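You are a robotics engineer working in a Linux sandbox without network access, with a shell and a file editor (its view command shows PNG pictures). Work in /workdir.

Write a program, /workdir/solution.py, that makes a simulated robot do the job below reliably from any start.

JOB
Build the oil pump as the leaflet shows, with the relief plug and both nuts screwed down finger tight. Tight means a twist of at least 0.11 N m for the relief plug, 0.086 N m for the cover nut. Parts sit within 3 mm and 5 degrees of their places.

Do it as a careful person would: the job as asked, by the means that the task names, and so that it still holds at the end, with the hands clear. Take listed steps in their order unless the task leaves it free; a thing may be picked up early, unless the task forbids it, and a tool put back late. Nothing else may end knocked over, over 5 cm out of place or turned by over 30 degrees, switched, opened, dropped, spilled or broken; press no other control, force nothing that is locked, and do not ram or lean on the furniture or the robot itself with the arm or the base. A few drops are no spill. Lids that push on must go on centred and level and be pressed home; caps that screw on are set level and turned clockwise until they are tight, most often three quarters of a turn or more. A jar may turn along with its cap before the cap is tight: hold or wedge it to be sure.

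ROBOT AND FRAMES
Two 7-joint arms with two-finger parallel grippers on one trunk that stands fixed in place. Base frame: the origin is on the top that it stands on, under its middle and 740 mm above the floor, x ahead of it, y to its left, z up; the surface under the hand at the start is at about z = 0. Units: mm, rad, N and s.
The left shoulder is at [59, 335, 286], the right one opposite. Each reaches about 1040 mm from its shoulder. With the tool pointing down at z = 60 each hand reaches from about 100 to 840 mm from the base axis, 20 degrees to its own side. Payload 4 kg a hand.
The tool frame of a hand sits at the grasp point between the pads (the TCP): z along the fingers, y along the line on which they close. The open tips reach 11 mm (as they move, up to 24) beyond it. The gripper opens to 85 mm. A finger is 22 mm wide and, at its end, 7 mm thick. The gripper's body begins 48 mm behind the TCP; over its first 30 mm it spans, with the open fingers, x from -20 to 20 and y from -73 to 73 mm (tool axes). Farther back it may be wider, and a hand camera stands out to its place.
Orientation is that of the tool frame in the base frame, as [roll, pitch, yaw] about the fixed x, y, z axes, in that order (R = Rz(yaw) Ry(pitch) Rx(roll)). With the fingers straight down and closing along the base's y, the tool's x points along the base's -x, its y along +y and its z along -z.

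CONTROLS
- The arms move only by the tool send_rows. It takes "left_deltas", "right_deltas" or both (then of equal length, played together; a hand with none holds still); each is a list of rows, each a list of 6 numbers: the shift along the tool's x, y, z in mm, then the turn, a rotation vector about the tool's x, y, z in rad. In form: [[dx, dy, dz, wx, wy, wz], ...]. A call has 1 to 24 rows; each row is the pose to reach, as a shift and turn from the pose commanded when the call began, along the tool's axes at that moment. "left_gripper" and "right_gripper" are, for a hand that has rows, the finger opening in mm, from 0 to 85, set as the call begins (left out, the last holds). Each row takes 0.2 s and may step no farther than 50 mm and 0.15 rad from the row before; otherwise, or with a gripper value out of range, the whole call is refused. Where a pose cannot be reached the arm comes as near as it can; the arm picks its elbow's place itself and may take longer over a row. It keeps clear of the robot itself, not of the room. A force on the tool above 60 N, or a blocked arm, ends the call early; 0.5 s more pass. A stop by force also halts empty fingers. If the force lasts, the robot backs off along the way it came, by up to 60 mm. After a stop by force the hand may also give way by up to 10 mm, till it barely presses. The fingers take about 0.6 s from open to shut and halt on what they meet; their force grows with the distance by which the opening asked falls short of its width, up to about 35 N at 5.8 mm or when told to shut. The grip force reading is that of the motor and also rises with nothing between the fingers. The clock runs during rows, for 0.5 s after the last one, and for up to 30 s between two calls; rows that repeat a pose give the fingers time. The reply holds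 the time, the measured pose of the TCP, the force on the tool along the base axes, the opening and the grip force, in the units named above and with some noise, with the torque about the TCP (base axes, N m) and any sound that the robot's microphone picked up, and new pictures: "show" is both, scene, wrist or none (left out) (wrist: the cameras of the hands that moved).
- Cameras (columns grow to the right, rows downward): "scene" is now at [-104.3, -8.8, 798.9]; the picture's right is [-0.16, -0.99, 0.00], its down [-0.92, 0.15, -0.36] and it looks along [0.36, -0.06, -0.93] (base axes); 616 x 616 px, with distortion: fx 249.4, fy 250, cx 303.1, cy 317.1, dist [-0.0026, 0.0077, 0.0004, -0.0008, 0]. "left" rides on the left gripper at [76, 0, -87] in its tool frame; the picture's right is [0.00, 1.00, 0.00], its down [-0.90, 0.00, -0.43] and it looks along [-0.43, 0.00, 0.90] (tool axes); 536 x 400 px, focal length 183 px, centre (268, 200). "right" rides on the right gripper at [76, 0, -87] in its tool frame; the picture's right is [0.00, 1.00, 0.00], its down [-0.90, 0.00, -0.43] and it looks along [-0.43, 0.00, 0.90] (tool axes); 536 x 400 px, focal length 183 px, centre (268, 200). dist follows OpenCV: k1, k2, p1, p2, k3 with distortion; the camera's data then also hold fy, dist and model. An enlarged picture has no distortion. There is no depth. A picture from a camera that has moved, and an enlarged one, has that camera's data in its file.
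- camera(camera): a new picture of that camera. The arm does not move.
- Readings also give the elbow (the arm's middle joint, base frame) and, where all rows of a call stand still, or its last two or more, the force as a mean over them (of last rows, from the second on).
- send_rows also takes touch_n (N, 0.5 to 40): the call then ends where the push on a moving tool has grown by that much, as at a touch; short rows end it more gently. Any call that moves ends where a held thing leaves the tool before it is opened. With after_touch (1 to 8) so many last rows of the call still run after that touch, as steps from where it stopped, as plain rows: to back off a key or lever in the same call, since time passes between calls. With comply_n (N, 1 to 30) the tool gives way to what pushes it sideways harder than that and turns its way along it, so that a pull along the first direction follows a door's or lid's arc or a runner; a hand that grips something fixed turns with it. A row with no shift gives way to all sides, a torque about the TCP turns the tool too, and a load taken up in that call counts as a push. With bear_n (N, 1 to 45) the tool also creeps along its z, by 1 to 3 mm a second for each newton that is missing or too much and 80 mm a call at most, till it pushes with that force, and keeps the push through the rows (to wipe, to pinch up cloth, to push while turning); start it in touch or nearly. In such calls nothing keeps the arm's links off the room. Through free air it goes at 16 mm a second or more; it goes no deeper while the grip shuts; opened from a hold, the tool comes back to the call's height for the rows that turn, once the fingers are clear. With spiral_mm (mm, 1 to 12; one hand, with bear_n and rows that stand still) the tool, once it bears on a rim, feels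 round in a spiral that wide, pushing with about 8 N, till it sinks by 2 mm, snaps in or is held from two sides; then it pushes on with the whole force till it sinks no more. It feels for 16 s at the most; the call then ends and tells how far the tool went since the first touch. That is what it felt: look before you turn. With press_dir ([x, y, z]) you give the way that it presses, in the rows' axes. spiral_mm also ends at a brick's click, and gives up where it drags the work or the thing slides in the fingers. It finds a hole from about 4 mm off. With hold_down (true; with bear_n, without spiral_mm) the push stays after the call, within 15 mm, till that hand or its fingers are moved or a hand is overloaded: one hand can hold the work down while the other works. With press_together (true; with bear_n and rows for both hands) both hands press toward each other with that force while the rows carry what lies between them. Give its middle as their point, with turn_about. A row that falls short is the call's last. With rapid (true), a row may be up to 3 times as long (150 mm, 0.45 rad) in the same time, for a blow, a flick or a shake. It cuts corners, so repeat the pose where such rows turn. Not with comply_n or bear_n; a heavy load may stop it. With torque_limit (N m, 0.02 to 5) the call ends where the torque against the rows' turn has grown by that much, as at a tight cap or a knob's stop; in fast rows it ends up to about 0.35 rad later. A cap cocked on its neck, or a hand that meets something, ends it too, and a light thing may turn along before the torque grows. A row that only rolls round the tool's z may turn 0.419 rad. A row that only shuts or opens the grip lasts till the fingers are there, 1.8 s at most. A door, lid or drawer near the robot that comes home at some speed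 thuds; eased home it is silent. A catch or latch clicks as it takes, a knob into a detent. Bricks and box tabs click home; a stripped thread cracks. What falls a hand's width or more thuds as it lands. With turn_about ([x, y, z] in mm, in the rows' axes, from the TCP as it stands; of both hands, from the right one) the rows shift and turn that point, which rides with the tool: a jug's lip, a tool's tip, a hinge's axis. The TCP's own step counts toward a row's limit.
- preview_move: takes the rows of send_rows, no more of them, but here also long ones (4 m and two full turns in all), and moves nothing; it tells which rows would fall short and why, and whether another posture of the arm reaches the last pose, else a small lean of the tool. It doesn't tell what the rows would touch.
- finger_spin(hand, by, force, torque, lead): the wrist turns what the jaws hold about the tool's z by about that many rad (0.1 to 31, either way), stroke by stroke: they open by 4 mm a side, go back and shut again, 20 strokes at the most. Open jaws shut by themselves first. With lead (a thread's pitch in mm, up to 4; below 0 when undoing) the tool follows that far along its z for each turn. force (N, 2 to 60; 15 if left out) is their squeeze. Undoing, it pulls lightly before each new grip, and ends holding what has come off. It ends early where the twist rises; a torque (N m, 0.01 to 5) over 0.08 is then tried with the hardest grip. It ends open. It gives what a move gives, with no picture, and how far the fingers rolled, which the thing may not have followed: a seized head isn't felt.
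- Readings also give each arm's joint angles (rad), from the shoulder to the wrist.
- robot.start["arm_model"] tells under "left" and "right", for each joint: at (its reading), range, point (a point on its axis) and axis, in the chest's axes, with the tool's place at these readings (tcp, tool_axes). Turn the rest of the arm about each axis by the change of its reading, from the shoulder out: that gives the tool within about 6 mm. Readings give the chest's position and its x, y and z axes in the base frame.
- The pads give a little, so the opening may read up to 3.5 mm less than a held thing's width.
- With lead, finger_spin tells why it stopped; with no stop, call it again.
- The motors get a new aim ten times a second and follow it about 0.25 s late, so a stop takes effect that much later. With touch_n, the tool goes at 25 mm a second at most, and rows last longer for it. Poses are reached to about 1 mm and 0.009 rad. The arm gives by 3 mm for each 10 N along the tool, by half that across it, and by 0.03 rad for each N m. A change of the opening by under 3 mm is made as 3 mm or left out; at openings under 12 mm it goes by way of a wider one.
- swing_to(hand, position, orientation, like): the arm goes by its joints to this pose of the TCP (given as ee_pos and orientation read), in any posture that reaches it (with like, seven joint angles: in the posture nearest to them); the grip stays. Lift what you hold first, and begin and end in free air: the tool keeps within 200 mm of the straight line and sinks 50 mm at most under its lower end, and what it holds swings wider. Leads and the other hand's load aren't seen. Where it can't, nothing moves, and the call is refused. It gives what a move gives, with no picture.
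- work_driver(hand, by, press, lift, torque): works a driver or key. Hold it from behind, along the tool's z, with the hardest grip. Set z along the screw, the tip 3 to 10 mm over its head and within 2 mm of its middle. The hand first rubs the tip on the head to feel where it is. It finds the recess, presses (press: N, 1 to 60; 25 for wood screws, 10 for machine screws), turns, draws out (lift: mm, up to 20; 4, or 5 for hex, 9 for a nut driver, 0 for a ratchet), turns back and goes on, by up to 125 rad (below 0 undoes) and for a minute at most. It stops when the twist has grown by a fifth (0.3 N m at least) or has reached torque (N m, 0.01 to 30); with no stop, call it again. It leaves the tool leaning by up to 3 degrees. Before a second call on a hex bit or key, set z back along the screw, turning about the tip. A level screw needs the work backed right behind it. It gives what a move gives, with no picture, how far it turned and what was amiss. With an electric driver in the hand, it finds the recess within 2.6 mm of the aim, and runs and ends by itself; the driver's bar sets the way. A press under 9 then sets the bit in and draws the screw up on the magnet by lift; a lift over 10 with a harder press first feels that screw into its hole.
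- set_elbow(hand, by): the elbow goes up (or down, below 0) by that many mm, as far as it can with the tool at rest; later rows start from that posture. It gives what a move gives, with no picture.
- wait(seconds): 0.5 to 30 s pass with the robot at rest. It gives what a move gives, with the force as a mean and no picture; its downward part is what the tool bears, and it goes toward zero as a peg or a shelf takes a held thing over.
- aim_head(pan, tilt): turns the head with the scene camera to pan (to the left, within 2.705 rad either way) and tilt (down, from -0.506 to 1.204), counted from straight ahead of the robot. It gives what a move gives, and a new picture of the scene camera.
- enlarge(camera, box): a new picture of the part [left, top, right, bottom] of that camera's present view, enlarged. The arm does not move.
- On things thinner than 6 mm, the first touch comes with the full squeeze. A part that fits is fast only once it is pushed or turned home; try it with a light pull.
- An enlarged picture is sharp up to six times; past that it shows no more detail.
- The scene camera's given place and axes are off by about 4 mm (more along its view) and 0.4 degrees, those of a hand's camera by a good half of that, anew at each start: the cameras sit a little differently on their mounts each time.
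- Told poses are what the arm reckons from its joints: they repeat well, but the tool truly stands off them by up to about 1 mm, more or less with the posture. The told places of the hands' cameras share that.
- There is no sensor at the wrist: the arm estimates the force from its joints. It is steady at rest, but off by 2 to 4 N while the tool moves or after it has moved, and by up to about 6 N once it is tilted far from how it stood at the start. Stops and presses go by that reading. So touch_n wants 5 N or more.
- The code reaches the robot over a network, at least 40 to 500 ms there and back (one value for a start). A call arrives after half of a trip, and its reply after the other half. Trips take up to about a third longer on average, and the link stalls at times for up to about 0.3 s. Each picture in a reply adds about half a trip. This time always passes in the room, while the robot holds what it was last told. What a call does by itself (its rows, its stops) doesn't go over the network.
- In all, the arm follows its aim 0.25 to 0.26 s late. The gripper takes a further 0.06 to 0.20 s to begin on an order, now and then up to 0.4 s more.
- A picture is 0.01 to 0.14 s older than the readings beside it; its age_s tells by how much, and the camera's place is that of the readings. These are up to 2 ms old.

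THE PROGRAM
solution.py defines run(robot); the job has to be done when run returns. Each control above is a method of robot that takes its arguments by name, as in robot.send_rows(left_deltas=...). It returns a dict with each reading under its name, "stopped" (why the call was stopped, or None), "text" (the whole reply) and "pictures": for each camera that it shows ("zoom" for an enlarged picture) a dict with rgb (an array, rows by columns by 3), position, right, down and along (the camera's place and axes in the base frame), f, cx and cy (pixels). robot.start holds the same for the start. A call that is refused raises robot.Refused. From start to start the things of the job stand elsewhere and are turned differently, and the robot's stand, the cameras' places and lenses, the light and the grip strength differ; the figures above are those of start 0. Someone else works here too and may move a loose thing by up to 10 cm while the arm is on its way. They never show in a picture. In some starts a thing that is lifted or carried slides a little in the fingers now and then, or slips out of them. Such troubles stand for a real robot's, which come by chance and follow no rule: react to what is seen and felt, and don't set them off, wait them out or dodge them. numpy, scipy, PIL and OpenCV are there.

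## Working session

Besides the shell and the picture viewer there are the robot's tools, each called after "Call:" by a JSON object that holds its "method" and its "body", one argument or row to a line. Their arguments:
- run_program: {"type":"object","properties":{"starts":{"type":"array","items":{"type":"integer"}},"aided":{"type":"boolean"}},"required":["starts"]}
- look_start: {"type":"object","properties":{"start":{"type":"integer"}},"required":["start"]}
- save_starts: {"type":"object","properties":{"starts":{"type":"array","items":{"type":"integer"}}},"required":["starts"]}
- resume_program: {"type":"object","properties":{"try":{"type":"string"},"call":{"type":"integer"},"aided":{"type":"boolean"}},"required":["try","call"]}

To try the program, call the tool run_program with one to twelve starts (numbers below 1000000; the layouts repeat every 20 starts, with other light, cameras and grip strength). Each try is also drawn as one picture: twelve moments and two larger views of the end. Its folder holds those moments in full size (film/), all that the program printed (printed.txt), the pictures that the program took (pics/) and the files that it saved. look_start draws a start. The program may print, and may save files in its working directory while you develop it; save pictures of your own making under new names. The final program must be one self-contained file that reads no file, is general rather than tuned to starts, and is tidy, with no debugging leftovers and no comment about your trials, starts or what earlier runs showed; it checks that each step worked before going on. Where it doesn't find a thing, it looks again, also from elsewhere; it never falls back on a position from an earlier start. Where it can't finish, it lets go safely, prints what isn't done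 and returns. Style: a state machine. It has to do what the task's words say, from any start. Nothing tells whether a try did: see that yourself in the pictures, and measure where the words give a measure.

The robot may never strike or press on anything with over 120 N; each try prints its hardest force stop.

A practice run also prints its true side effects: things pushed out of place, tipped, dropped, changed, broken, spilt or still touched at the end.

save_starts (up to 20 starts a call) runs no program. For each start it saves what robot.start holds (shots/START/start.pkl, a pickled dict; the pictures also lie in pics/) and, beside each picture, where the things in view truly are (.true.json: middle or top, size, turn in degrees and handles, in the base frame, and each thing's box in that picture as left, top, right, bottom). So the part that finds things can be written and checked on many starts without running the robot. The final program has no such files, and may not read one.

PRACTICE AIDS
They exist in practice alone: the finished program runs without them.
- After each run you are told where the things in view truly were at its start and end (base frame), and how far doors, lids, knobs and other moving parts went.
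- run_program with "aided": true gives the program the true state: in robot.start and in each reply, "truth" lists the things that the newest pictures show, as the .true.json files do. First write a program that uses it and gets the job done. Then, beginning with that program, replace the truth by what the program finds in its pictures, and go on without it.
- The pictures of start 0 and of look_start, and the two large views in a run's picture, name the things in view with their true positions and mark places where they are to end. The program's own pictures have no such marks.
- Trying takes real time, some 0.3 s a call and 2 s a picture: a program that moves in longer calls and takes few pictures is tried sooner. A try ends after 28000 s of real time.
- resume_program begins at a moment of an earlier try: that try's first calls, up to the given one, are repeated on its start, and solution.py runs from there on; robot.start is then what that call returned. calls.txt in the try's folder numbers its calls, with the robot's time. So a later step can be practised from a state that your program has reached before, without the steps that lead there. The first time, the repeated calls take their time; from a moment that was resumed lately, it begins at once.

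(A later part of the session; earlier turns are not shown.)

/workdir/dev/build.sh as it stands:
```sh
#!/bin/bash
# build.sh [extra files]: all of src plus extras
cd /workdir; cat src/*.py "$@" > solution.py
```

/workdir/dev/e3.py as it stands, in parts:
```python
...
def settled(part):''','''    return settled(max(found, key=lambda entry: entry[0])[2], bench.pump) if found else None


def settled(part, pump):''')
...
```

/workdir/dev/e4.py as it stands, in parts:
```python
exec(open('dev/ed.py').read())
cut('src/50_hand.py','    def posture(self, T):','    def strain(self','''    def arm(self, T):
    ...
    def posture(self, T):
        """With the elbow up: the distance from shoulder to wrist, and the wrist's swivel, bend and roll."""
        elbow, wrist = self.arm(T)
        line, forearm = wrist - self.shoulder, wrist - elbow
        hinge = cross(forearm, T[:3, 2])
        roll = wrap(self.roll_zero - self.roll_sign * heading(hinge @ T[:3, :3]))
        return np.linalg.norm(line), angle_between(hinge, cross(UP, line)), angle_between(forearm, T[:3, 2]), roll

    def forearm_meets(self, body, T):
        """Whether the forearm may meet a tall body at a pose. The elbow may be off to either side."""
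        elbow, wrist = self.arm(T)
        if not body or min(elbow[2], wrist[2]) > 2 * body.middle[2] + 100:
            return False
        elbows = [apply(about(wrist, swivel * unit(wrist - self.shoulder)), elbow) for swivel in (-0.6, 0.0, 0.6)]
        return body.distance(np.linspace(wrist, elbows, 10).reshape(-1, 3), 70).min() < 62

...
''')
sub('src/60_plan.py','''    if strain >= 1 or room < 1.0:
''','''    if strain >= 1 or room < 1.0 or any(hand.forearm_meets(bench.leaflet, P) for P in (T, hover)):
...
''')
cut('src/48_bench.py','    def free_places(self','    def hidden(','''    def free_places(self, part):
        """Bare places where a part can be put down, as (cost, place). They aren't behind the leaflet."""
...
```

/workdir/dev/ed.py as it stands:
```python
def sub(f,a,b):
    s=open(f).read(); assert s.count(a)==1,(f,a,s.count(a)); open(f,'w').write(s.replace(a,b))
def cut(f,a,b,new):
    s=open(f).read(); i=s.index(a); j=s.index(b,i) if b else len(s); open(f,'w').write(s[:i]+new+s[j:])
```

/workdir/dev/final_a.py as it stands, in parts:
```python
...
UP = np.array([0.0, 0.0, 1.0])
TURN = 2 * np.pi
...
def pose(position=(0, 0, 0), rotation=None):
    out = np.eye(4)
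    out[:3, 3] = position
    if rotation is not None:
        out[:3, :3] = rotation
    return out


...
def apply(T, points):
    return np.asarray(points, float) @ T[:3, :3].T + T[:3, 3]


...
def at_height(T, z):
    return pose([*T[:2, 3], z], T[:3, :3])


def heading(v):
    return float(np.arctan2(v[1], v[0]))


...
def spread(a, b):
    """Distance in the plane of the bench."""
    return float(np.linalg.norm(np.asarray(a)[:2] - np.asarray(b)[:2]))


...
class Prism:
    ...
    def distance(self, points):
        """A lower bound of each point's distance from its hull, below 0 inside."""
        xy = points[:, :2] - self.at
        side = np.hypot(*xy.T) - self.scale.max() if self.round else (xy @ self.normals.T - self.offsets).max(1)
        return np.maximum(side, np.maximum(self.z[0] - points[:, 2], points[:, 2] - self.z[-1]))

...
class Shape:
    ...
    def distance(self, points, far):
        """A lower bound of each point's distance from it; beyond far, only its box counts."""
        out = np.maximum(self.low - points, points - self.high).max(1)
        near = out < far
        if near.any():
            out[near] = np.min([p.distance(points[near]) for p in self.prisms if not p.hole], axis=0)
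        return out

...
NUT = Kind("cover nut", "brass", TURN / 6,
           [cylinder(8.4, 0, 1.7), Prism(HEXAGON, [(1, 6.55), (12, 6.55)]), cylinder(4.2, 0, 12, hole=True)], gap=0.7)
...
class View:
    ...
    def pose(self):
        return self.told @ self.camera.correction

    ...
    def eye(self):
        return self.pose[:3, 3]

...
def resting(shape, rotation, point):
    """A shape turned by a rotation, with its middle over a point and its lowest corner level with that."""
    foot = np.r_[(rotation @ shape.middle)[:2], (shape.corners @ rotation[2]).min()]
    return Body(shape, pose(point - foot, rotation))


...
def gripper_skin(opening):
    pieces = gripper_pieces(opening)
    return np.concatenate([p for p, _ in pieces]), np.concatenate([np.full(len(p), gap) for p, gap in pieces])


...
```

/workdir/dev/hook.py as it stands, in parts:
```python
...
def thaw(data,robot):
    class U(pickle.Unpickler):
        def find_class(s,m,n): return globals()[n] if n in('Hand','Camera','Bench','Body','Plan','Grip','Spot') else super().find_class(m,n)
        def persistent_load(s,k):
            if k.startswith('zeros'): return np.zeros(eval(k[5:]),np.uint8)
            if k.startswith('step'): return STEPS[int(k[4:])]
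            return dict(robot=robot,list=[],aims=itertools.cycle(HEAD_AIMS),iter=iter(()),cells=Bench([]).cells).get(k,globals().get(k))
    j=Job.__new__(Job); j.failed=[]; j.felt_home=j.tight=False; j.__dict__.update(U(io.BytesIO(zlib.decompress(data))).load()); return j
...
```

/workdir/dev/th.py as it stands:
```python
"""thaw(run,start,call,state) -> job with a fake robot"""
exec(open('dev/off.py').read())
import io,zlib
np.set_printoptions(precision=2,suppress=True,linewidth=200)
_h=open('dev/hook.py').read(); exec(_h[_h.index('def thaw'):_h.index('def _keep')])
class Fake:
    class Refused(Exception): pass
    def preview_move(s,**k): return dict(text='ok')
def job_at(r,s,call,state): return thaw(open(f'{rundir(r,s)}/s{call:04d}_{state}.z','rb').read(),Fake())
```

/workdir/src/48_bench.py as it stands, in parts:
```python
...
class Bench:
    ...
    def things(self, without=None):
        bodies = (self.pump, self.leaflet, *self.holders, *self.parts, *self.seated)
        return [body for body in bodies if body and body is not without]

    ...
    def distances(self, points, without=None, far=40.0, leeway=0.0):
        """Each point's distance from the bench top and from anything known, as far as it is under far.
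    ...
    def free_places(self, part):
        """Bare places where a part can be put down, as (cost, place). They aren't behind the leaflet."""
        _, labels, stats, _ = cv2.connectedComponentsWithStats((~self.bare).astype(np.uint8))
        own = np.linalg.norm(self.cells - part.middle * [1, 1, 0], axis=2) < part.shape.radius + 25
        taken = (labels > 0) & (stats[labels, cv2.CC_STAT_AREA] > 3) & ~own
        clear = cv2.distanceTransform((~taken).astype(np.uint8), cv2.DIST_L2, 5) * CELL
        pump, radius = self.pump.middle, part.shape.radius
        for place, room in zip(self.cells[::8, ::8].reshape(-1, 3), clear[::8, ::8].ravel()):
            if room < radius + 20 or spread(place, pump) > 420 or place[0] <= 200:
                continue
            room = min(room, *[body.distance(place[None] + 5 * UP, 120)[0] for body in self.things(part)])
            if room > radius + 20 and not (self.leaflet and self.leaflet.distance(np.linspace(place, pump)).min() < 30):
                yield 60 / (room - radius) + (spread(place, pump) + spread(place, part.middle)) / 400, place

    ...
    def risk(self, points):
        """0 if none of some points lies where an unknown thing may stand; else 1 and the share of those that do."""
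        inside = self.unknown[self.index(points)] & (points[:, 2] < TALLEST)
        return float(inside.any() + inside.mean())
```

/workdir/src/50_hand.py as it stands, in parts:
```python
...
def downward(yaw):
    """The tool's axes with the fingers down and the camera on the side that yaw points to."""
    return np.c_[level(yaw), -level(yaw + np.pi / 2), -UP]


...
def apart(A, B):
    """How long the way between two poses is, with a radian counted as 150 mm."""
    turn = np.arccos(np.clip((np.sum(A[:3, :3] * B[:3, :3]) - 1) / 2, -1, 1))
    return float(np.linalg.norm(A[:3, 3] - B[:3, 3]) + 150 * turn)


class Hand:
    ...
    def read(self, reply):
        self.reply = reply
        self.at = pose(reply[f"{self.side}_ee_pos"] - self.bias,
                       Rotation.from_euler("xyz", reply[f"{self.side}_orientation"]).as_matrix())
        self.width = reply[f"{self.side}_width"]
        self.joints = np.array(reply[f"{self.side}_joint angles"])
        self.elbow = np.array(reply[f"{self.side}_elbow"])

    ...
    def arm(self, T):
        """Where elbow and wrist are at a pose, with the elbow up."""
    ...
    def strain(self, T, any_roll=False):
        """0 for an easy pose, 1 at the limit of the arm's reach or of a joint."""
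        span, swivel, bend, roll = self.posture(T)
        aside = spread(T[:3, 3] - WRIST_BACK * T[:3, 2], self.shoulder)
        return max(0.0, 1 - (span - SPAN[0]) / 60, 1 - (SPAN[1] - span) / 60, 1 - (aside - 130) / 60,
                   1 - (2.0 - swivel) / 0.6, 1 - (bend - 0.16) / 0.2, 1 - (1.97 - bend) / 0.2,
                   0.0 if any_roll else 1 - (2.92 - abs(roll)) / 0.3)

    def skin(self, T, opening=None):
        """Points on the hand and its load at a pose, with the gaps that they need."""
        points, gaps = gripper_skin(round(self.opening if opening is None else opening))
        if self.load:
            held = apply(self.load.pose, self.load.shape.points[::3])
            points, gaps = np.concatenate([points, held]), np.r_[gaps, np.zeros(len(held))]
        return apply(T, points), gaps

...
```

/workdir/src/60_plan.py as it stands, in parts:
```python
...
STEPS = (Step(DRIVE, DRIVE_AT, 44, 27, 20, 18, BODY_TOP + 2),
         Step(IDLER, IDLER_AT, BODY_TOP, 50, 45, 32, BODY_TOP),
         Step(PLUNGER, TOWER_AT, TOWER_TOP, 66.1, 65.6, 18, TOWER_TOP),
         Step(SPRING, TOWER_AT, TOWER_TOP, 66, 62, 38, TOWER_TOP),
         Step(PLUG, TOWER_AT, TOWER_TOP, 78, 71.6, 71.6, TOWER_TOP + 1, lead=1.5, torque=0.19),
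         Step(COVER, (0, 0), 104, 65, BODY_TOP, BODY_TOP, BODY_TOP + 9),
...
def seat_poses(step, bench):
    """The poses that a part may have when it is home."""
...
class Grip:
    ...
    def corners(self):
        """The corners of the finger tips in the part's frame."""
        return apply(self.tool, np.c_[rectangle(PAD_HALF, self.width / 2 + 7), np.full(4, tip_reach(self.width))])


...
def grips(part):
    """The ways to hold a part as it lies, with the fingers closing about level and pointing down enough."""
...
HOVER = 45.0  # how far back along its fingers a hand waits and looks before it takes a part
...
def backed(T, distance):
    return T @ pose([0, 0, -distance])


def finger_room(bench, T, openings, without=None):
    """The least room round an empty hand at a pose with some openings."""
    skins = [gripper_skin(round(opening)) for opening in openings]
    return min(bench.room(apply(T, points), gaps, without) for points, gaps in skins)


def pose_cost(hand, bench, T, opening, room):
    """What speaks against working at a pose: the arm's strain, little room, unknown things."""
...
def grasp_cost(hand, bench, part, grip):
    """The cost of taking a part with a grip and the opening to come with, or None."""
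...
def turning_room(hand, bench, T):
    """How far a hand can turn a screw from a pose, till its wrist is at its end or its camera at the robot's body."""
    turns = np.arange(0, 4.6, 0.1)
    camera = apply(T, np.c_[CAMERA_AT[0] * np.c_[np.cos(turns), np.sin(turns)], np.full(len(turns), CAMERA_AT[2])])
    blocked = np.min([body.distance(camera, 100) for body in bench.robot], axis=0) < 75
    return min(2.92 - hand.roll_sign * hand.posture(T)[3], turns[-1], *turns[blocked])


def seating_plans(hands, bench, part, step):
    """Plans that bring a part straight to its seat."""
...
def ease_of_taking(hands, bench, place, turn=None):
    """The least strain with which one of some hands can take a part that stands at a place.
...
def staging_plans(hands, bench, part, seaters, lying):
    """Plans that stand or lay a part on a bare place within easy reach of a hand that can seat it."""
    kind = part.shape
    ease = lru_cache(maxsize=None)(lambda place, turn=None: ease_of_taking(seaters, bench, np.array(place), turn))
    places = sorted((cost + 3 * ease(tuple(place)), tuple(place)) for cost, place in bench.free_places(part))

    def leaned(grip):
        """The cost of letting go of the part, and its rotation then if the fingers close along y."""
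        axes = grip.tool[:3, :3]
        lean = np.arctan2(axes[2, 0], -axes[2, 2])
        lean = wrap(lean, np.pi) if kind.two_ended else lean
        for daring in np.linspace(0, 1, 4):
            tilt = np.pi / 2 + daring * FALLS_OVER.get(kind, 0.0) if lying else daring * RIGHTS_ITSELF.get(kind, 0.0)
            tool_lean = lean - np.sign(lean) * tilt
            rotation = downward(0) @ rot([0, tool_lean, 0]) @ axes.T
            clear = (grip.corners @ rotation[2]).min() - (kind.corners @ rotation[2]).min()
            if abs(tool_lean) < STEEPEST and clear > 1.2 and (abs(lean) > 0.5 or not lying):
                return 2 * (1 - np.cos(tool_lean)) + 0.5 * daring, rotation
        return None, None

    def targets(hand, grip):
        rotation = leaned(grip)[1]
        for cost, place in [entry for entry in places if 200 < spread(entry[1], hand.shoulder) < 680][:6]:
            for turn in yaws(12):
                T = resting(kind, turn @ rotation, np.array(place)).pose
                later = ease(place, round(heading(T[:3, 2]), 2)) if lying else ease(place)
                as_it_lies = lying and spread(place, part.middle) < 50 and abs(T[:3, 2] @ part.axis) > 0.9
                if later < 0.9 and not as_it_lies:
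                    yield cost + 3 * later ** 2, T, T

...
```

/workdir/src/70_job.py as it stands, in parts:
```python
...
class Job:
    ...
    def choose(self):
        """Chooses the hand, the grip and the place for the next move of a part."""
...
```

```bash
cd /workdir && sed -n 205,235p src/70_job.py && cat > dev/e5.py <<'EOF'
exec(open('dev/ed.py').read())
f='src/60_plan.py'
sub(f,'''    kind = part.shape
    ease = lru_cache(maxsize=None)(lambda place, turn=None: ease_of_taking(seaters, bench, np.array(place), turn))
    places = sorted((cost + 3 * ease(tuple(place)), tuple(place)) for cost, place in bench.free_places(part))
''','''    kind = part.shape

    @lru_cache(maxsize=None)
    def ease(place, hour=None):
        return ease_of_taking(seaters, bench, np.array(place), None if hour is None else hour * TURN / 12)

    places = sorted((cost + 3 * ease(tuple(place)), tuple(place)) for cost, place in bench.free_places(part))

    @lru_cache(maxsize=None)
    def places_for(hand):
        """A few good places within a hand's reach, well apart."""
        chosen = []
        for cost, place in places:
            if (len(chosen) < 6 and 200 < spread(place, hand.shoulder) < 680
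                    and all(spread(place, other) > 60 for _, other in chosen)
                    and any(ease(place, hour) < 0.9 for hour in (range(12) if lying else [None]))):
                chosen.append((cost, place))
        return chosen
''')
sub(f,'''        for cost, place in [entry for entry in places if 200 < spread(entry[1], hand.shoulder) < 680][:6]:
''','''        for cost, place in places_for(hand):
''')
sub(f,'''                later = ease(place, round(heading(T[:3, 2]), 2)) if lying else ease(place)
''','''                later = ease(place, round(heading(T[:3, 2]) * 12 / TURN) % 12 if lying else None)
''')
EOF
python dev/e5.py && dev/build.sh && (timeout 570 python dev/t15.py 0 > /tmp/t15_0.txt 2>&1 & timeout 570 python dev/t15.py 1 > /tmp/t15_1.txt 2>&1; wait; cat /tmp/t15_0.txt /tmp/t15_1.txt)
```

```text
        options = []
        for part in [part for part in bench.parts if part.shape is step.kind]:
            entries = plans_for(ranked, seaters, bench, part, step)
            options += itertools.islice((entry for entry in entries if untried(entry[1])), 1)
        if not options:
            self.note_trouble(f"there is no way to take the {step.kind.name} as it lies")
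            return State.PUSH_HOME if self.at_seat and step.kind in IN_TOWER else State.DRAG
        self.plan = min(options, key=lambda entry: entry[0])[1]
        return State.GRASP

    def drag(self):
        """Draws a part that can't be taken to where there is more room. It is then looked for anew."""
        bench = self.bench
        part = next(part for part in bench.parts if part.shape is self.step.kind)
        choices = [] if self.step.entered(part, bench.pump) else drags(self.hands, bench, part)
        for _, (hand, start, way) in itertools.islice(choices, 0, 20, 5):
            self.use(hand)
            over = shifted(start, 3 * UP)
            if travel(hand, bench, backed(over, HOVER), 0.0, then=[start, shifted(start, way)]):
                if not hand.move(over, 8, rest=2, touch_n=8):
                    hand.press([hand.aim] * 5)
                    hand.press(hand.path(hand.aim, shifted(hand.aim, way), 2.5))
                hand.move(backed(hand.aim, HOVER), 15)
                self.look_again(part.shape, part.middle + 0.7 * way)
                break
        bench.parts.remove(part)
        if not self.searches:
            self.search_round(part.middle)
        return State.FIND

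    def grasp(self):
051_start218 plun:luS plun:luS plun:luS spri:uS plug:luS plug:luS nut:luS nut:uS gear:lS 47 carry 167 520
051_start214 plun:luS plun:luS plun:luS spri:luS plug:luS plug:uS nut:luS nut:uS gear:S 76 carry 145 354
051_start211 plun:luS plun:luS plun:luS spri:uS plug:luS plug:uS nut:luS nut:luS gear:lS 108 carry 127 394
051_start209 plun:lluS plun:luS plun:luS spri:uS plug:luS plug:uS nut:luS nut:uS gear:lS 145 carry 269 694
051_start203 plun:luS plun:luS plun:uS spri:uS plug:luS plug:luS nut:luS nut:uS gear:lS 181 carry 170 492
047_start179 plun:luS plun:luS plun:uS spri:uS plug:luS plug:uS nut:luS nut:uS gear:lS 220 carry 217 500
047_start176 plun:luS plun:uS plun:luS spri:luS plug:luS plug:luS nut:luS nut:uS gear:lS 262 carry 206 517
047_start169 plun:luS plun:luS plun:luS spri:uS plug:luS plug:luS nut:X[407. 433.] nut:luS gear:uS 314 carry 182 471
047_start167 plun:luS plun:luS plun:luS spri:uS plug:luS plug:uS nut:luS nut:uS gear:uS 354 carry 247 547
047_start165 plun:uS plun:uS plun:luS spri:uS plug:luS plug:luS nut:luS nut:uS gear:S 389 carry 190 620
047_start161 plun:luS plun:luS plun:luS spri:luS plug:luS plug:luS nut:luS nut:luS gear:lS 437 carry 137 414
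051_start216 plun:X[134. 363.] plun:luS plun:luS spri:uS plug:luS plug:luS nut:luS nut:uS gear:X[136. 296.] 32 carry 164 537
051_start213 plun:luS plun:lluS plun:uS spri:uS plug:luS plug:uS nut:luS nut:luS gear:S 67 carry 147 478
051_start210 plun:luS plun:luS plun:luS spri:uS plug:luS plug:luS nut:luS nut:uS gear:lS 110 carry 202 581
051_start206 plun:X[358. 144.] plun:luS plun:X[361. 146.] spri:luS plug:luS plug:luS nut:luuuuuu[459. 262.] nut:luuuuuu[294. 363.] gear:lS 251 carry 82 316
051_start202 plun:luS plun:luS plun:luS spri:uS plug:luS plug:uS nut:luS nut:uS gear:X[564.   6.] 286 carry 155 441
047_start177 plun:luS plun:uS plun:luS spri:uS plug:luS plug:luS nut:luS nut:uS gear:uS 325 carry 263 573
047_start175 plun:luS plun:luS plun:luS spri:uS plug:luS plug:luS nut:luS nut:uS gear:lS 367 carry 169 542
047_start168 plun:X[572.  79.] plun:luS plun:luS spri:uS plug:luS plug:luS nut:luS nut:uS gear:lS 410 carry 202 610
047_start166 plun:lluS plun:luS plun:luS spri:luS plug:luS plug:luS nut:luS nut:uS gear:S 449 carry 278 626
047_start164 plun:luS plun:luS plun:lluS spri:uS plug:luS plug:uS nut:luS nut:uS gear:uS 493 carry 154 382
047_start160 plun:luS plun:luS plun:luS spri:uS plug:luS plug:uS nut:luS nut:uS gear:S 530 carry 246 660
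```

```bash
cd /workdir && cat > dev/t19.py <<'EOF'
exec(open('dev/th.py').read())
import glob
d='runs/051_start206'
j=thaw(open(sorted(glob.glob(d+'/*choose.z'))[2],'rb').read(),Fake()); b=j.bench
print('pump',b.pump.middle,heading(b.pump.pose[:3,0]),'leaflet',b.leaflet.middle,heading(b.leaflet.pose[:3,0]),b.leaflet.shape.high,b.leaflet.shape.low)
print([(x.shape.name if hasattr(x.shape,'name') else '?',x.middle) for x in b.things()])
for step in STEPS[4:]:
  for h in j.hands:
    out=[]
    for k in range(12):
        T=b.pump.pose@pose([*step.at,75],downward(k*TURN/12))
        out.append('%.2f%s%s'%(h.strain(T),'F' if h.forearm_meets(b.leaflet,T) else '','R' if b.risk(h.skin(T,21)[0]) else ''))
    print(step.kind.name,h.side,' '.join(out))
j.steps=[STEPS[-1]]; b.parts=[p for p in b.parts if p.shape is not NUT]
j.note_trouble=print
part=resting(NUT,np.eye(3),np.array([340.,160,0])); b.parts.append(part)
for k in range(3):
    print(j.choose()); p=j.plan; j.hand=p.hand; T=next(p.targets)[1]; b.parts.remove(p.part)
    print(p.hand.side,p.seats,T[:3,3])
    rk=[(h,0.) for h in j.hands]
    print([(round(c,1),pp.hand.side) for c,pp in itertools.islice(seating_plans(rk,b,p.part,STEPS[-1]),3)])
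    q=settled(resting(NUT,np.eye(3),T[:3,3]*[1,1,0]),b.pump); b.parts.append(q)
EOF
python dev/t19.py
```

```text
pump [218.59 130.62  39.5 ] -1.5721731974999527 leaflet [429.   -86.49 132.5 ] 0.11588738872054721 [ 96.5 265.  210. ] [ -96.5    0.  -210. ]
[('?', array([218.59, 130.62,  39.5 ])), ('?', array([429.  , -86.49, 132.5 ])), ('?', array([163.81, -66.24,  11.  ])), ('?', array([193.96, 345.65,  13.  ])), ('pump cover', array([387.  , 231.97,  14.  ])), ('idler gear', array([395.03, 358.56,  12.5 ])), ('relief plunger', array([124.04,  72.39,  10.  ])), ('relief plug', array([ 272.82, -146.42,   10.4 ])), ('cover nut', array([ 156.5 , -209.37,    6.  ])), ('relief spring', array([106.87, 186.5 ,  16.  ])), ('cover nut', array([88.83, 18.62,  6.  ])), ('drive gear', array([ 259.41, -279.32,   43.  ]))]
relief plug left 0.17 0.17 0.17 0.17 0.17 0.17 0.17 0.87 0.86 0.17 0.17 0.17
relief plug right 0.37 0.00 0.00 0.00 0.00 0.00 0.00 0.00 0.00 0.00 0.00 1.36
pump cover left 0.83 0.83 0.83 0.83 0.83 0.83 0.83 1.50 0.83 0.83 0.83 0.83
pump cover right 0.79 0.00 0.00 0.00 0.00 0.00 0.00 0.00 0.00 0.00 0.00 0.94
cover nut left 0.00 0.00 0.00 0.00 0.00 0.00 0.00 1.61 0.13 0.00 0.00 0.00
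cover nut right 0.51 0.00 0.00 0.00 0.00 0.00 0.00 0.00 0.00 0.00 0.00 1.22
cover nut left 1.69 1.69 1.69 1.69 1.69 1.69 1.69 1.69 1.69 1.69 1.69 1.69
cover nut right 1.03 0.00 0.00 0.00 0.00 0.00 0.00 0.00 0.00 0.00 0.00 0.70
State.GRASP
right False [340. 160.   0.]
[]
State.GRASP
right False [340. 160.   0.]
[]
State.GRASP
right False [340. 160.   0.]
[]
```

```bash
cd /workdir && cat >> dev/t19.py <<'EOF'
step=STEPS[-1]; h=j.hands[1]; part=b.parts[-1]
homes=[(0.0, home, at_height(home, step.let_go)) for home in seat_poses(step, b)]
for g in grips(part):
    if g.axial and g.corners[:, 2].min() + step.let_go >= step.rim + 1.0:
        print('grip',g.tool[:3,3],round(heading(g.tool[:3,0]),2),grasp_cost(h,b,part,g))
        G=g
for _,home,T in homes:
    P=T@G.tool
    print(round(heading(P[:3,0]),2),round(turning_room(h,b,P),2),round(h.strain(P),2),round(finger_room(b,P,(G.width+8,G.width),part),1),round(finger_room(b,backed(P,HOVER),[G.width+8],part),1),pose_cost(h,b,P,G.width+8,5), h.forearm_meets(b.leaflet,P))
EOF
python dev/t19.py | tail -50; grep -c . runs/051_start206/log.txt; cat runs/051_start206/printed.txt | tail -20
```

```text
right False [340. 160.   0.]
[]
State.GRASP
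right False [340. 160.   0.]
[]
State.GRASP
right False [340. 160.   0.]
[]
grip [ 0.    0.   30.84] 2.09 None
grip [ 0.    0.   29.34] 2.09 None
grip [ 0.    0.   27.84] 2.09 None
grip [ 0.    0.   30.84] 3.14 None
grip [ 0.    0.   29.34] 3.14 None
grip [ 0.    0.   27.84] 3.14 None
grip [ 0.    0.   30.84] -2.09 None
grip [ 0.    0.   29.34] -2.09 None
grip [ 0.    0.   27.84] -2.09 None
grip [ 0.    0.   30.84] -1.05 None
grip [ 0.    0.   29.34] -1.05 None
grip [ 0.    0.   27.84] -1.05 None
grip [ 0.    0.   30.84] -0.0 None
grip [ 0.    0.   29.34] -0.0 None
grip [ 0.    0.   27.84] -0.0 None
grip [ 0.    0.   30.84] 1.05 None
grip [ 0.    0.   29.34] 1.05 None
grip [ 0.    0.   27.84] 1.05 None
-0.52 1.04 0.0 2.6 30.0 0.4 False
-0.26 1.3 0.0 2.6 30.0 0.4 False
-0.0 1.56 0.0 2.6 30.0 0.4 False
0.26 1.82 0.0 2.6 30.0 0.4 False
0.52 2.09 0.0 2.6 30.0 0.4 False
0.78 2.35 0.0 2.6 30.0 0.4 False
1.05 2.61 0.0 2.6 30.0 0.4 False
1.31 2.87 0.0 2.6 30.0 0.4 False
1.57 3.13 0.0 2.6 30.0 0.4 False
1.83 0.0 0.0 2.6 30.0 0.4 False
2.09 0.0 0.0 2.6 30.0 0.4 False
2.35 0.0 0.0 2.6 30.0 0.4 False
2.62 0.0 0.0 2.6 30.0 0.4 False
2.88 0.3 0.0 2.6 30.0 0.4 False
3.14 0.6 0.0 2.6 30.0 0.4 False
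-2.88 0.8 0.0 2.6 30.0 0.4 False
-2.62 1.1 0.0 2.6 30.0 0.4 False
-2.36 1.3 0.0 2.6 30.0 0.4 False
-2.1 1.6 0.7 2.6 30.0 1.1395498196614273 False
-1.83 1.9 1.57 2.6 30.0 None False
-1.57 -0.01 1.03 2.6 30.0 None False
-1.31 0.25 0.16 2.6 30.0 0.4370363878974998 False
-1.05 0.51 0.0 2.6 30.0 0.4 False
-0.79 0.78 0.0 2.6 30.0 0.4 False
682
Trouble: the left hand was stopped on its way: stopped in row 6 (left hand): the held thing left the tool; the commanded pose is now the measured one
Trouble: the relief plunger is not where it was
Trouble: the right hand was stopped on its way: stopped in row 13 (right hand): the held thing left the tool; the commanded pose is now the measured one
Trouble: the fingers did not close on the relief plunger
Trouble: the left hand was stopped on its way: stopped in row 5 (left hand): the held thing left the tool; the commanded pose is now the measured one
Trouble: the left hand was stopped on its way: stopped in row 12 (left hand): the arm was blocked (forearm on something outside); the commanded pose is now the measured one
Trouble: the right hand was stopped on its way: stopped in row 7 (right hand): the held thing left the tool; the commanded pose is now the measured one
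Trouble: the left hand was stopped on its way: stopped in row 8 (left hand): the held thing left the tool; the commanded pose is now the measured one
Trouble: the left hand was stopped on its way: stopped in row 8 (left hand): the held thing left the tool; the commanded pose is now the measured one
Not done: cover nut.
clock 2020 views 234 real 2003
```

```bash
cd /workdir && cat >> dev/t19.py <<'EOF'
print('----')
print(part.pose, j.plan.grasp)
for g in grips(part):
    if g.axial and abs(g.tool[2,3]-29.34)<0.1:
        T=part.pose@g.tool
        hov=backed(T,HOVER)
        print(round(heading(T[:3,0]),2),[round(h.strain(P),2) for P in (T,hov,at_height(hov,158))],finger_room(b,T,(27,13),part),h.forearm_meets(b.leaflet,T),h.forearm_meets(b.leaflet,hov),h.arm(T),h.posture(T))
EOF
python dev/t19.py | sed -n '/----/,$p'
```

```text
----
[[  1.   0.   0. 340.]
 [  0.   1.   0. 160.]
 [  0.   0.   1.   0.]
 [  0.   0.   0.   1.]] [[  0.     1.     0.   340.  ]
 [  0.97  -0.    -0.26 159.05]
 [ -0.26   0.    -0.97  29.48]
 [  0.     0.     0.     1.  ]]
2.09 [0.0, 0.0, 0.0] -10.041950209808903 False False (array([224.84, -45.92, 547.15]), array([340.  , 160.  , 339.34])) (np.float64(568.1976314441395), 0.0, 0.8487117304990138, np.float64(1.0343845815443533))
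3.14 [0.0, 0.0, 0.0] -8.419204929343103 False False (array([224.84, -45.92, 547.15]), array([340.  , 160.  , 339.34])) (np.float64(568.1976314441395), 0.0, 0.8487117304990138, np.float64(2.0815821327409516))
-2.09 [np.float64(1.7), np.float64(1.7), np.float64(1.7)] -18.309196051848176 False False (array([224.84, -45.92, 547.15]), array([340.  , 160.  , 339.34])) (np.float64(568.1976314441395), 0.0, 0.8487117304990138, np.float64(3.128779683937548))
-1.05 [0.0, 0.0, 0.0] -27.162251118983285 False False (array([224.84, -45.92, 547.15]), array([340.  , 160.  , 339.34])) (np.float64(568.1976314441395), 0.0, 0.8487117304990138, np.float64(-2.1072080720454407))
-0.0 [0.0, 0.0, 0.0] -8.419204929343103 False False (array([224.84, -45.92, 547.15]), array([340.  , 160.  , 339.34])) (np.float64(568.1976314441395), 0.0, 0.8487117304990138, np.float64(-1.0600105208488424))
1.05 [0.0, 0.0, 0.0] -18.309196051848176 False False (array([224.84, -45.92, 547.15]), array([340.  , 160.  , 339.34])) (np.float64(568.1976314441395), 0.0, 0.8487117304990138, np.float64(-0.0128129696522441))
```

```bash
cd /workdir && cat >> dev/t19.py <<'EOF'
print('====')
pts,gaps=gripper_skin(27); P=apply(T,pts)
for x in b.things(part)+b.robot:
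    dd=x.distance(P,40)-gaps; k=dd.argmin()
    print(getattr(x.shape,'name','?'),x.middle,round(dd[k],1),P[k],pts[k])
print(b.pump.shape.low,b.pump.shape.high,b.pump.pose)
print([ (round(c,2),p[:2]) for c,p in sorted(b.free_places(part),key=lambda e:e[0])[:12]])
EOF
python dev/t19.py | sed -n '/====/,$p'; cat src/25_things.py
```

```text
====
? [218.59 130.62  39.5 ] 20.3 [299.85 140.46 104.34] [-37. -25. -75.]
? [429.   -86.49 132.5 ] -13.3 [387.16 109.68  69.34] [-20.  66. -40.]
? [163.81 -66.24  11.  ] 82.3 [288.35 120.54 104.34] [-60. -25. -75.]
? [193.96 345.65  13.  ] 47.2 [292.84 210.32  69.34] [ 20. -66. -40.]
pump cover [387.   231.97  14.  ] 25.8 [357.19 162.78  33.5 ] [11.   13.5  -4.16]
idler gear [395.03 358.56  12.5 ] 74.3 [365.85 254.77 104.34] [ 95. -25. -75.]
relief plunger [124.04  72.39  10.  ] 153.9 [288.35 120.54 104.34] [-60. -25. -75.]
relief plug [ 272.82 -146.42   10.4 ] 171.1 [297.01 115.54 104.34] [-60. -15. -75.]
relief spring [106.87 186.5   16.  ] 156.7 [272.84 175.68 107.34] [-20. -66. -78.]
drive gear [ 259.41 -279.32   43.  ] 307.6 [361.15 105.36 154.34] [ -36.75   45.64 -125.  ]
? [  0.   0. 165.] 216.8 [272.84 175.68 107.34] [-20. -66. -78.]
? [ 61.4 335.  170. ] 158.4 [272.84 175.68 107.34] [-20. -66. -78.]
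? [  63.9 -333.7  170. ] 374.2 [331.65  95.54 144.34] [ -60.   25. -115.]
[-85.1 -53.    0. ] [85.1 91.  79. ] [[ -0.     1.     0.   199.59]
 [ -1.    -0.    -0.   130.65]
 [ -0.    -0.     1.     0.  ]
 [  0.     0.     0.     1.  ]]
[(np.float32(2.07), array([540., 280.])), (np.float32(2.07), array([540., 240.])), (np.float64(2.13), array([500., 280.])), (np.float32(2.17), array([540., 320.])), (np.float32(2.23), array([500., 320.])), (np.float32(2.29), array([540., 360.])), (np.float64(2.35), array([500., 240.])), (np.float32(2.36), array([500., 360.])), (np.float64(2.41), array([340., 440.])), (np.float64(2.42), array([500., 400.])), (np.float64(2.43), array([380., 480.])), (np.float64(2.47), array([340., 480.]))]
def cylinder(radius, z0, z1, at=(0, 0), **options):
    return Prism(None, [(z0, radius), (z1, radius)], at, **options)


def slab(half_x, half_y, height, at=(0, 0)):
    return Prism(rectangle(half_x, half_y), [(0, 1), (height - 1, 1), (height, 0.988)], at)


HEXAGON = regular(6)
TEETH = toothed([(12.75, 2.25), (14.2, 2.5), (15.7, 2.6), (17.2, 2.23), (18.6, 1.59), (19.95, 0.6)], 10)
PITCH = TURN / 10
FLANGE = rounded([(s * x, s * y) for s in (1, -1) for x, y in ((55.6, 27.6), (55.6, 1.4), (25, -27.6))], 12.5)

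# The pump's frame lies on the bench: x from the drive gear to the idler, y toward the relief tower.
DRIVE_AT, IDLER_AT, TOWER_AT, STUDS_AT = (-17, 0), (17, 0), (0, 66), ((52, 24), (-52, -24))
HOLDER_TOP, PLATE_TOP, BODY_TOP, TOWER_TOP, STUD_TOP = 10.0, 12.0, 57.0, 79.0, 73.0
PLATE = slab(85.1, 72, PLATE_TOP, (0, 19))
PUMP = Shape([PLATE,
              Prism(FLANGE, [(PLATE_TOP, 1), (BODY_TOP, 1)]),
              cylinder(20.3, 32, BODY_TOP, DRIVE_AT, hole=True),
              cylinder(20.3, 32, BODY_TOP, IDLER_AT, hole=True),
              cylinder(6.15, 18, 32, DRIVE_AT, hole=True),
              Prism(None, [(31, 5.95), (54.7, 5.95), (55.5, 5.15)], IDLER_AT),
              *[cylinder(4, 40, STUD_TOP, at) for at in STUDS_AT],
              cylinder(14, PLATE_TOP, TOWER_TOP, TOWER_AT),
              cylinder(8.3, 68, TOWER_TOP, TOWER_AT, hole=True),
              cylinder(7.3, 18, 68, TOWER_AT, hole=True, drawn=False),
              Prism(rectangle(11, 8), [(PLATE_TOP, 1), (44, 1)], (0, 46), drawn=False),
              Prism(rectangle(12, 5), [(20, 1), (46, 1)], (0, -44), drawn=False),
              *[cylinder(7, PLATE_TOP, 19, (x, y), drawn=False) for x in (-76, 76) for y in (-44, 82)]], gap=2.0)
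RELIEF_HOLDER = Shape([slab(85, 60, 10),
                       *[piece for x, outer, top in ((-55, 12, 15), (0, 11.5, 22), (55, 13, 22))
                         for piece in (cylinder(outer, 9, top, (x, 30)),
                                       cylinder(outer - 4.5, 10, top, (x, 30), hole=True))],
                       *[cylinder(r, 9, top, (x, -30)) for x in (-30, 30) for r, top in ((7, 13), (3.5, 19))]], gap=2.0)
GEAR_HOLDER = Shape([slab(85, 55, 10), cylinder(12.5, 9, 15, (-41, 0)), cylinder(5.3, 9, 24, (-41, 0)),
                     cylinder(11, 9, 26, (45, 0)), cylinder(6.5, 10, 26, (45, 0), hole=True)], gap=2.0)
# The leaflet is a board that leans back over its foot; its frame has z along the ridge and y up.
LEAFLET = Shape([Prism([(64.5, -88), (64.5, 177), (-128.5, -88)], [(-210, 1), (210, 1)], (32, 88))], gap=6.0)
LEAFLET_UP = np.array([[0.0, 0.0, 1.0], [1.0, 0.0, 0.0], [0.0, 1.0, 0.0]])


class Kind(Shape):
    """A kind of part. A two-ended one may go in either way up."""

    def __init__(self, name, colour, period, prisms, two_ended=False, gap=1.0):
        super().__init__(prisms, gap)
        self.name, self.colour, self.period, self.two_ended = name, colour, period, two_ended


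DRIVE = Kind("drive gear", "grey", PITCH,
             [Prism(None, [(0, 5.3), (0.7, 6), (71.3, 6), (72, 5.3)]), Prism(TEETH, [(14, 1), (39, 1)]),
              Prism(HEXAGON, [(71, 4.5), (85, 4.5), (86, 3.95)], drawn=False)])
IDLER = Kind("idler gear", "grey", PITCH, [Prism(TEETH, [(0, 1), (25, 1)]), cylinder(6.13, 0, 25, hole=True)], True)
PLUNGER = Kind("relief plunger", "brass", 0, [Prism(None, [(0, 6), (1, 7), (19, 7), (20, 6)])], True)
SPRING = Kind("relief spring", "blue", 0, [cylinder(6.23, 0, 32), cylinder(4.42, 0, 32, hole=True)], True)
PLUG = Kind("relief plug", "brass", TURN / 6, [cylinder(8, 0, 9), Prism(HEXAGON, [(8.7, 11), (19.5, 11), (20.8, 10)])])
COVER = Kind("pump cover", "grey", TURN,
             [Prism(FLANGE, [(0, 1), (8, 1)]), cylinder(13, 7, 28, DRIVE_AT), cylinder(6.3, 0, 28, DRIVE_AT, hole=True),
              *[cylinder(4.4, 0, 8, at, hole=True) for at in STUDS_AT],
              Prism(rectangle(19, 2.3), [(7, 1), (14, 1)], (15, 0), drawn=False)], gap=1.5)
NUT = Kind("cover nut", "brass", TURN / 6,
           [cylinder(8.4, 0, 1.7), Prism(HEXAGON, [(1, 6.55), (12, 6.55)]), cylinder(4.2, 0, 12, hole=True)], gap=0.7)
```

```bash
cd /workdir && cat > dev/e6.py <<'EOF'
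exec(open('dev/ed.py').read())
f='src/48_bench.py'
sub(f,'''        """Bare places where a part can be put down, as (cost, place). They aren't behind the leaflet."""
''','''        """Bare places for a part, with room for a hand over them and not behind the leaflet, as (cost, place)."""
''')
sub(f,'''            if room > radius + 20 and not (self.leaflet and self.leaflet.distance(np.linspace(place, pump)).min() < 30):
''','''            behind = self.leaflet and self.leaflet.distance(np.linspace(place, pump)).min() < 30
            if room > radius + 20 and self.distances(place[None] + 110 * UP, part, 80)[0] > 65 and not behind:
''')
EOF
python dev/e6.py && dev/build.sh && (timeout 575 python dev/t15.py 2 > /tmp/t15_0.txt 2>&1 & timeout 575 python dev/t15.py 1 > /tmp/t15_1.txt 2>&1; wait; cat /tmp/t15_0.txt /tmp/t15_1.txt)
```

```text
051_start218 plun:uS plun:luS plun:luS spri:uS plug:luS plug:luS nut:luS nut:uS gear:uS 41 carry 157 462
051_start214 plun:luS plun:luS plun:X[163. 352.] spri:uS plug:luS plug:uS nut:luS nut:uS gear:lS 86 carry 151 282
051_start211 plun:luS plun:luS plun:luS spri:uS plug:luS plug:luS nut:luS nut:uS gear:lS 124 carry 172 430
051_start209 plun:luS plun:luS plun:luS spri:uS plug:luS plug:luS nut:luS nut:uS gear:lS 160 carry 176 471
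051_start203 plun:luS plun:uS plun:luS spri:luS plug:luS plug:luS nut:luS nut:luS gear:lS 213 carry 253 561
047_start179 plun:luS plun:luS plun:luS spri:luS plug:luS plug:luS nut:luS nut:uS gear:X[ 140. -255.] 266 carry 119 245
047_start176 plun:luS plun:luS plun:uS spri:uS plug:luS plug:luS nut:luS nut:X[166. 355.] gear:X[151. 302.] 305 carry 199 455
047_start169 plun:luS plun:luS plun:lluS spri:luS plug:luS plug:luS nut:luS nut:uS gear:S 347 carry 229 694
047_start167 plun:luS plun:luS plun:luS spri:uS plug:luS plug:luS nut:luS nut:luS gear:lS 393 carry 183 567
047_start165 plun:luS plun:luS plun:luS spri:luS plug:luS plug:luS nut:luS nut:uS gear:uS 452 carry 110 497
047_start161 plun:luS plun:luS plun:luS spri:uS plug:luS plug:uS nut:luS nut:uS gear:S 497 carry 186 478
051_start216 plun:X[134. 363.] plun:luS plun:luS spri:uS plug:luS plug:luS nut:luS nut:uS gear:X[136. 296.] 33 carry 164 537
051_start213 plun:luS plun:lluS plun:uS spri:uS plug:luS plug:uS nut:luS nut:luS gear:S 71 carry 147 478
051_start210 plun:luS plun:luS plun:luS spri:uS plug:luS plug:luS nut:luS nut:uS gear:lS 116 carry 202 581
051_start206 plun:X[358. 144.] plun:luS plun:X[361. 146.] spri:luS plug:luS plug:luS nut:luS nut:luS gear:lS 171 carry 173 480
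051_start202 plun:luS plun:luS plun:luS spri:uS plug:luS plug:uS nut:luS nut:uS gear:X[564.   6.] 209 carry 155 441
047_start177 plun:luS plun:uS plun:luS spri:uS plug:luS plug:luS nut:luS nut:uS gear:uS 253 carry 263 573
047_start175 plun:luS plun:luS plun:luS spri:uS plug:luS plug:luS nut:luS nut:uS gear:lS 301 carry 169 542
047_start168 plun:X[572.  79.] plun:luS plun:luS spri:uS plug:luS plug:luS nut:luS nut:uS gear:lS 347 carry 188 610
047_start166 plun:lluS plun:luS plun:luS spri:luS plug:luS plug:luS nut:luS nut:uS gear:S 391 carry 278 626
047_start164 plun:luS plun:luS plun:lluS spri:uS plug:luS plug:uS nut:luS nut:uS gear:uS 444 carry 154 382
047_start160 plun:luS plun:luS plun:luS spri:uS plug:luS plug:uS nut:luS nut:uS gear:S 494 carry 246 660
```

```bash
cd /workdir && dev/build.sh dev/hook.py && python -c "import ast;ast.parse(open('solution.py').read())"
```

```text
(no output)
```

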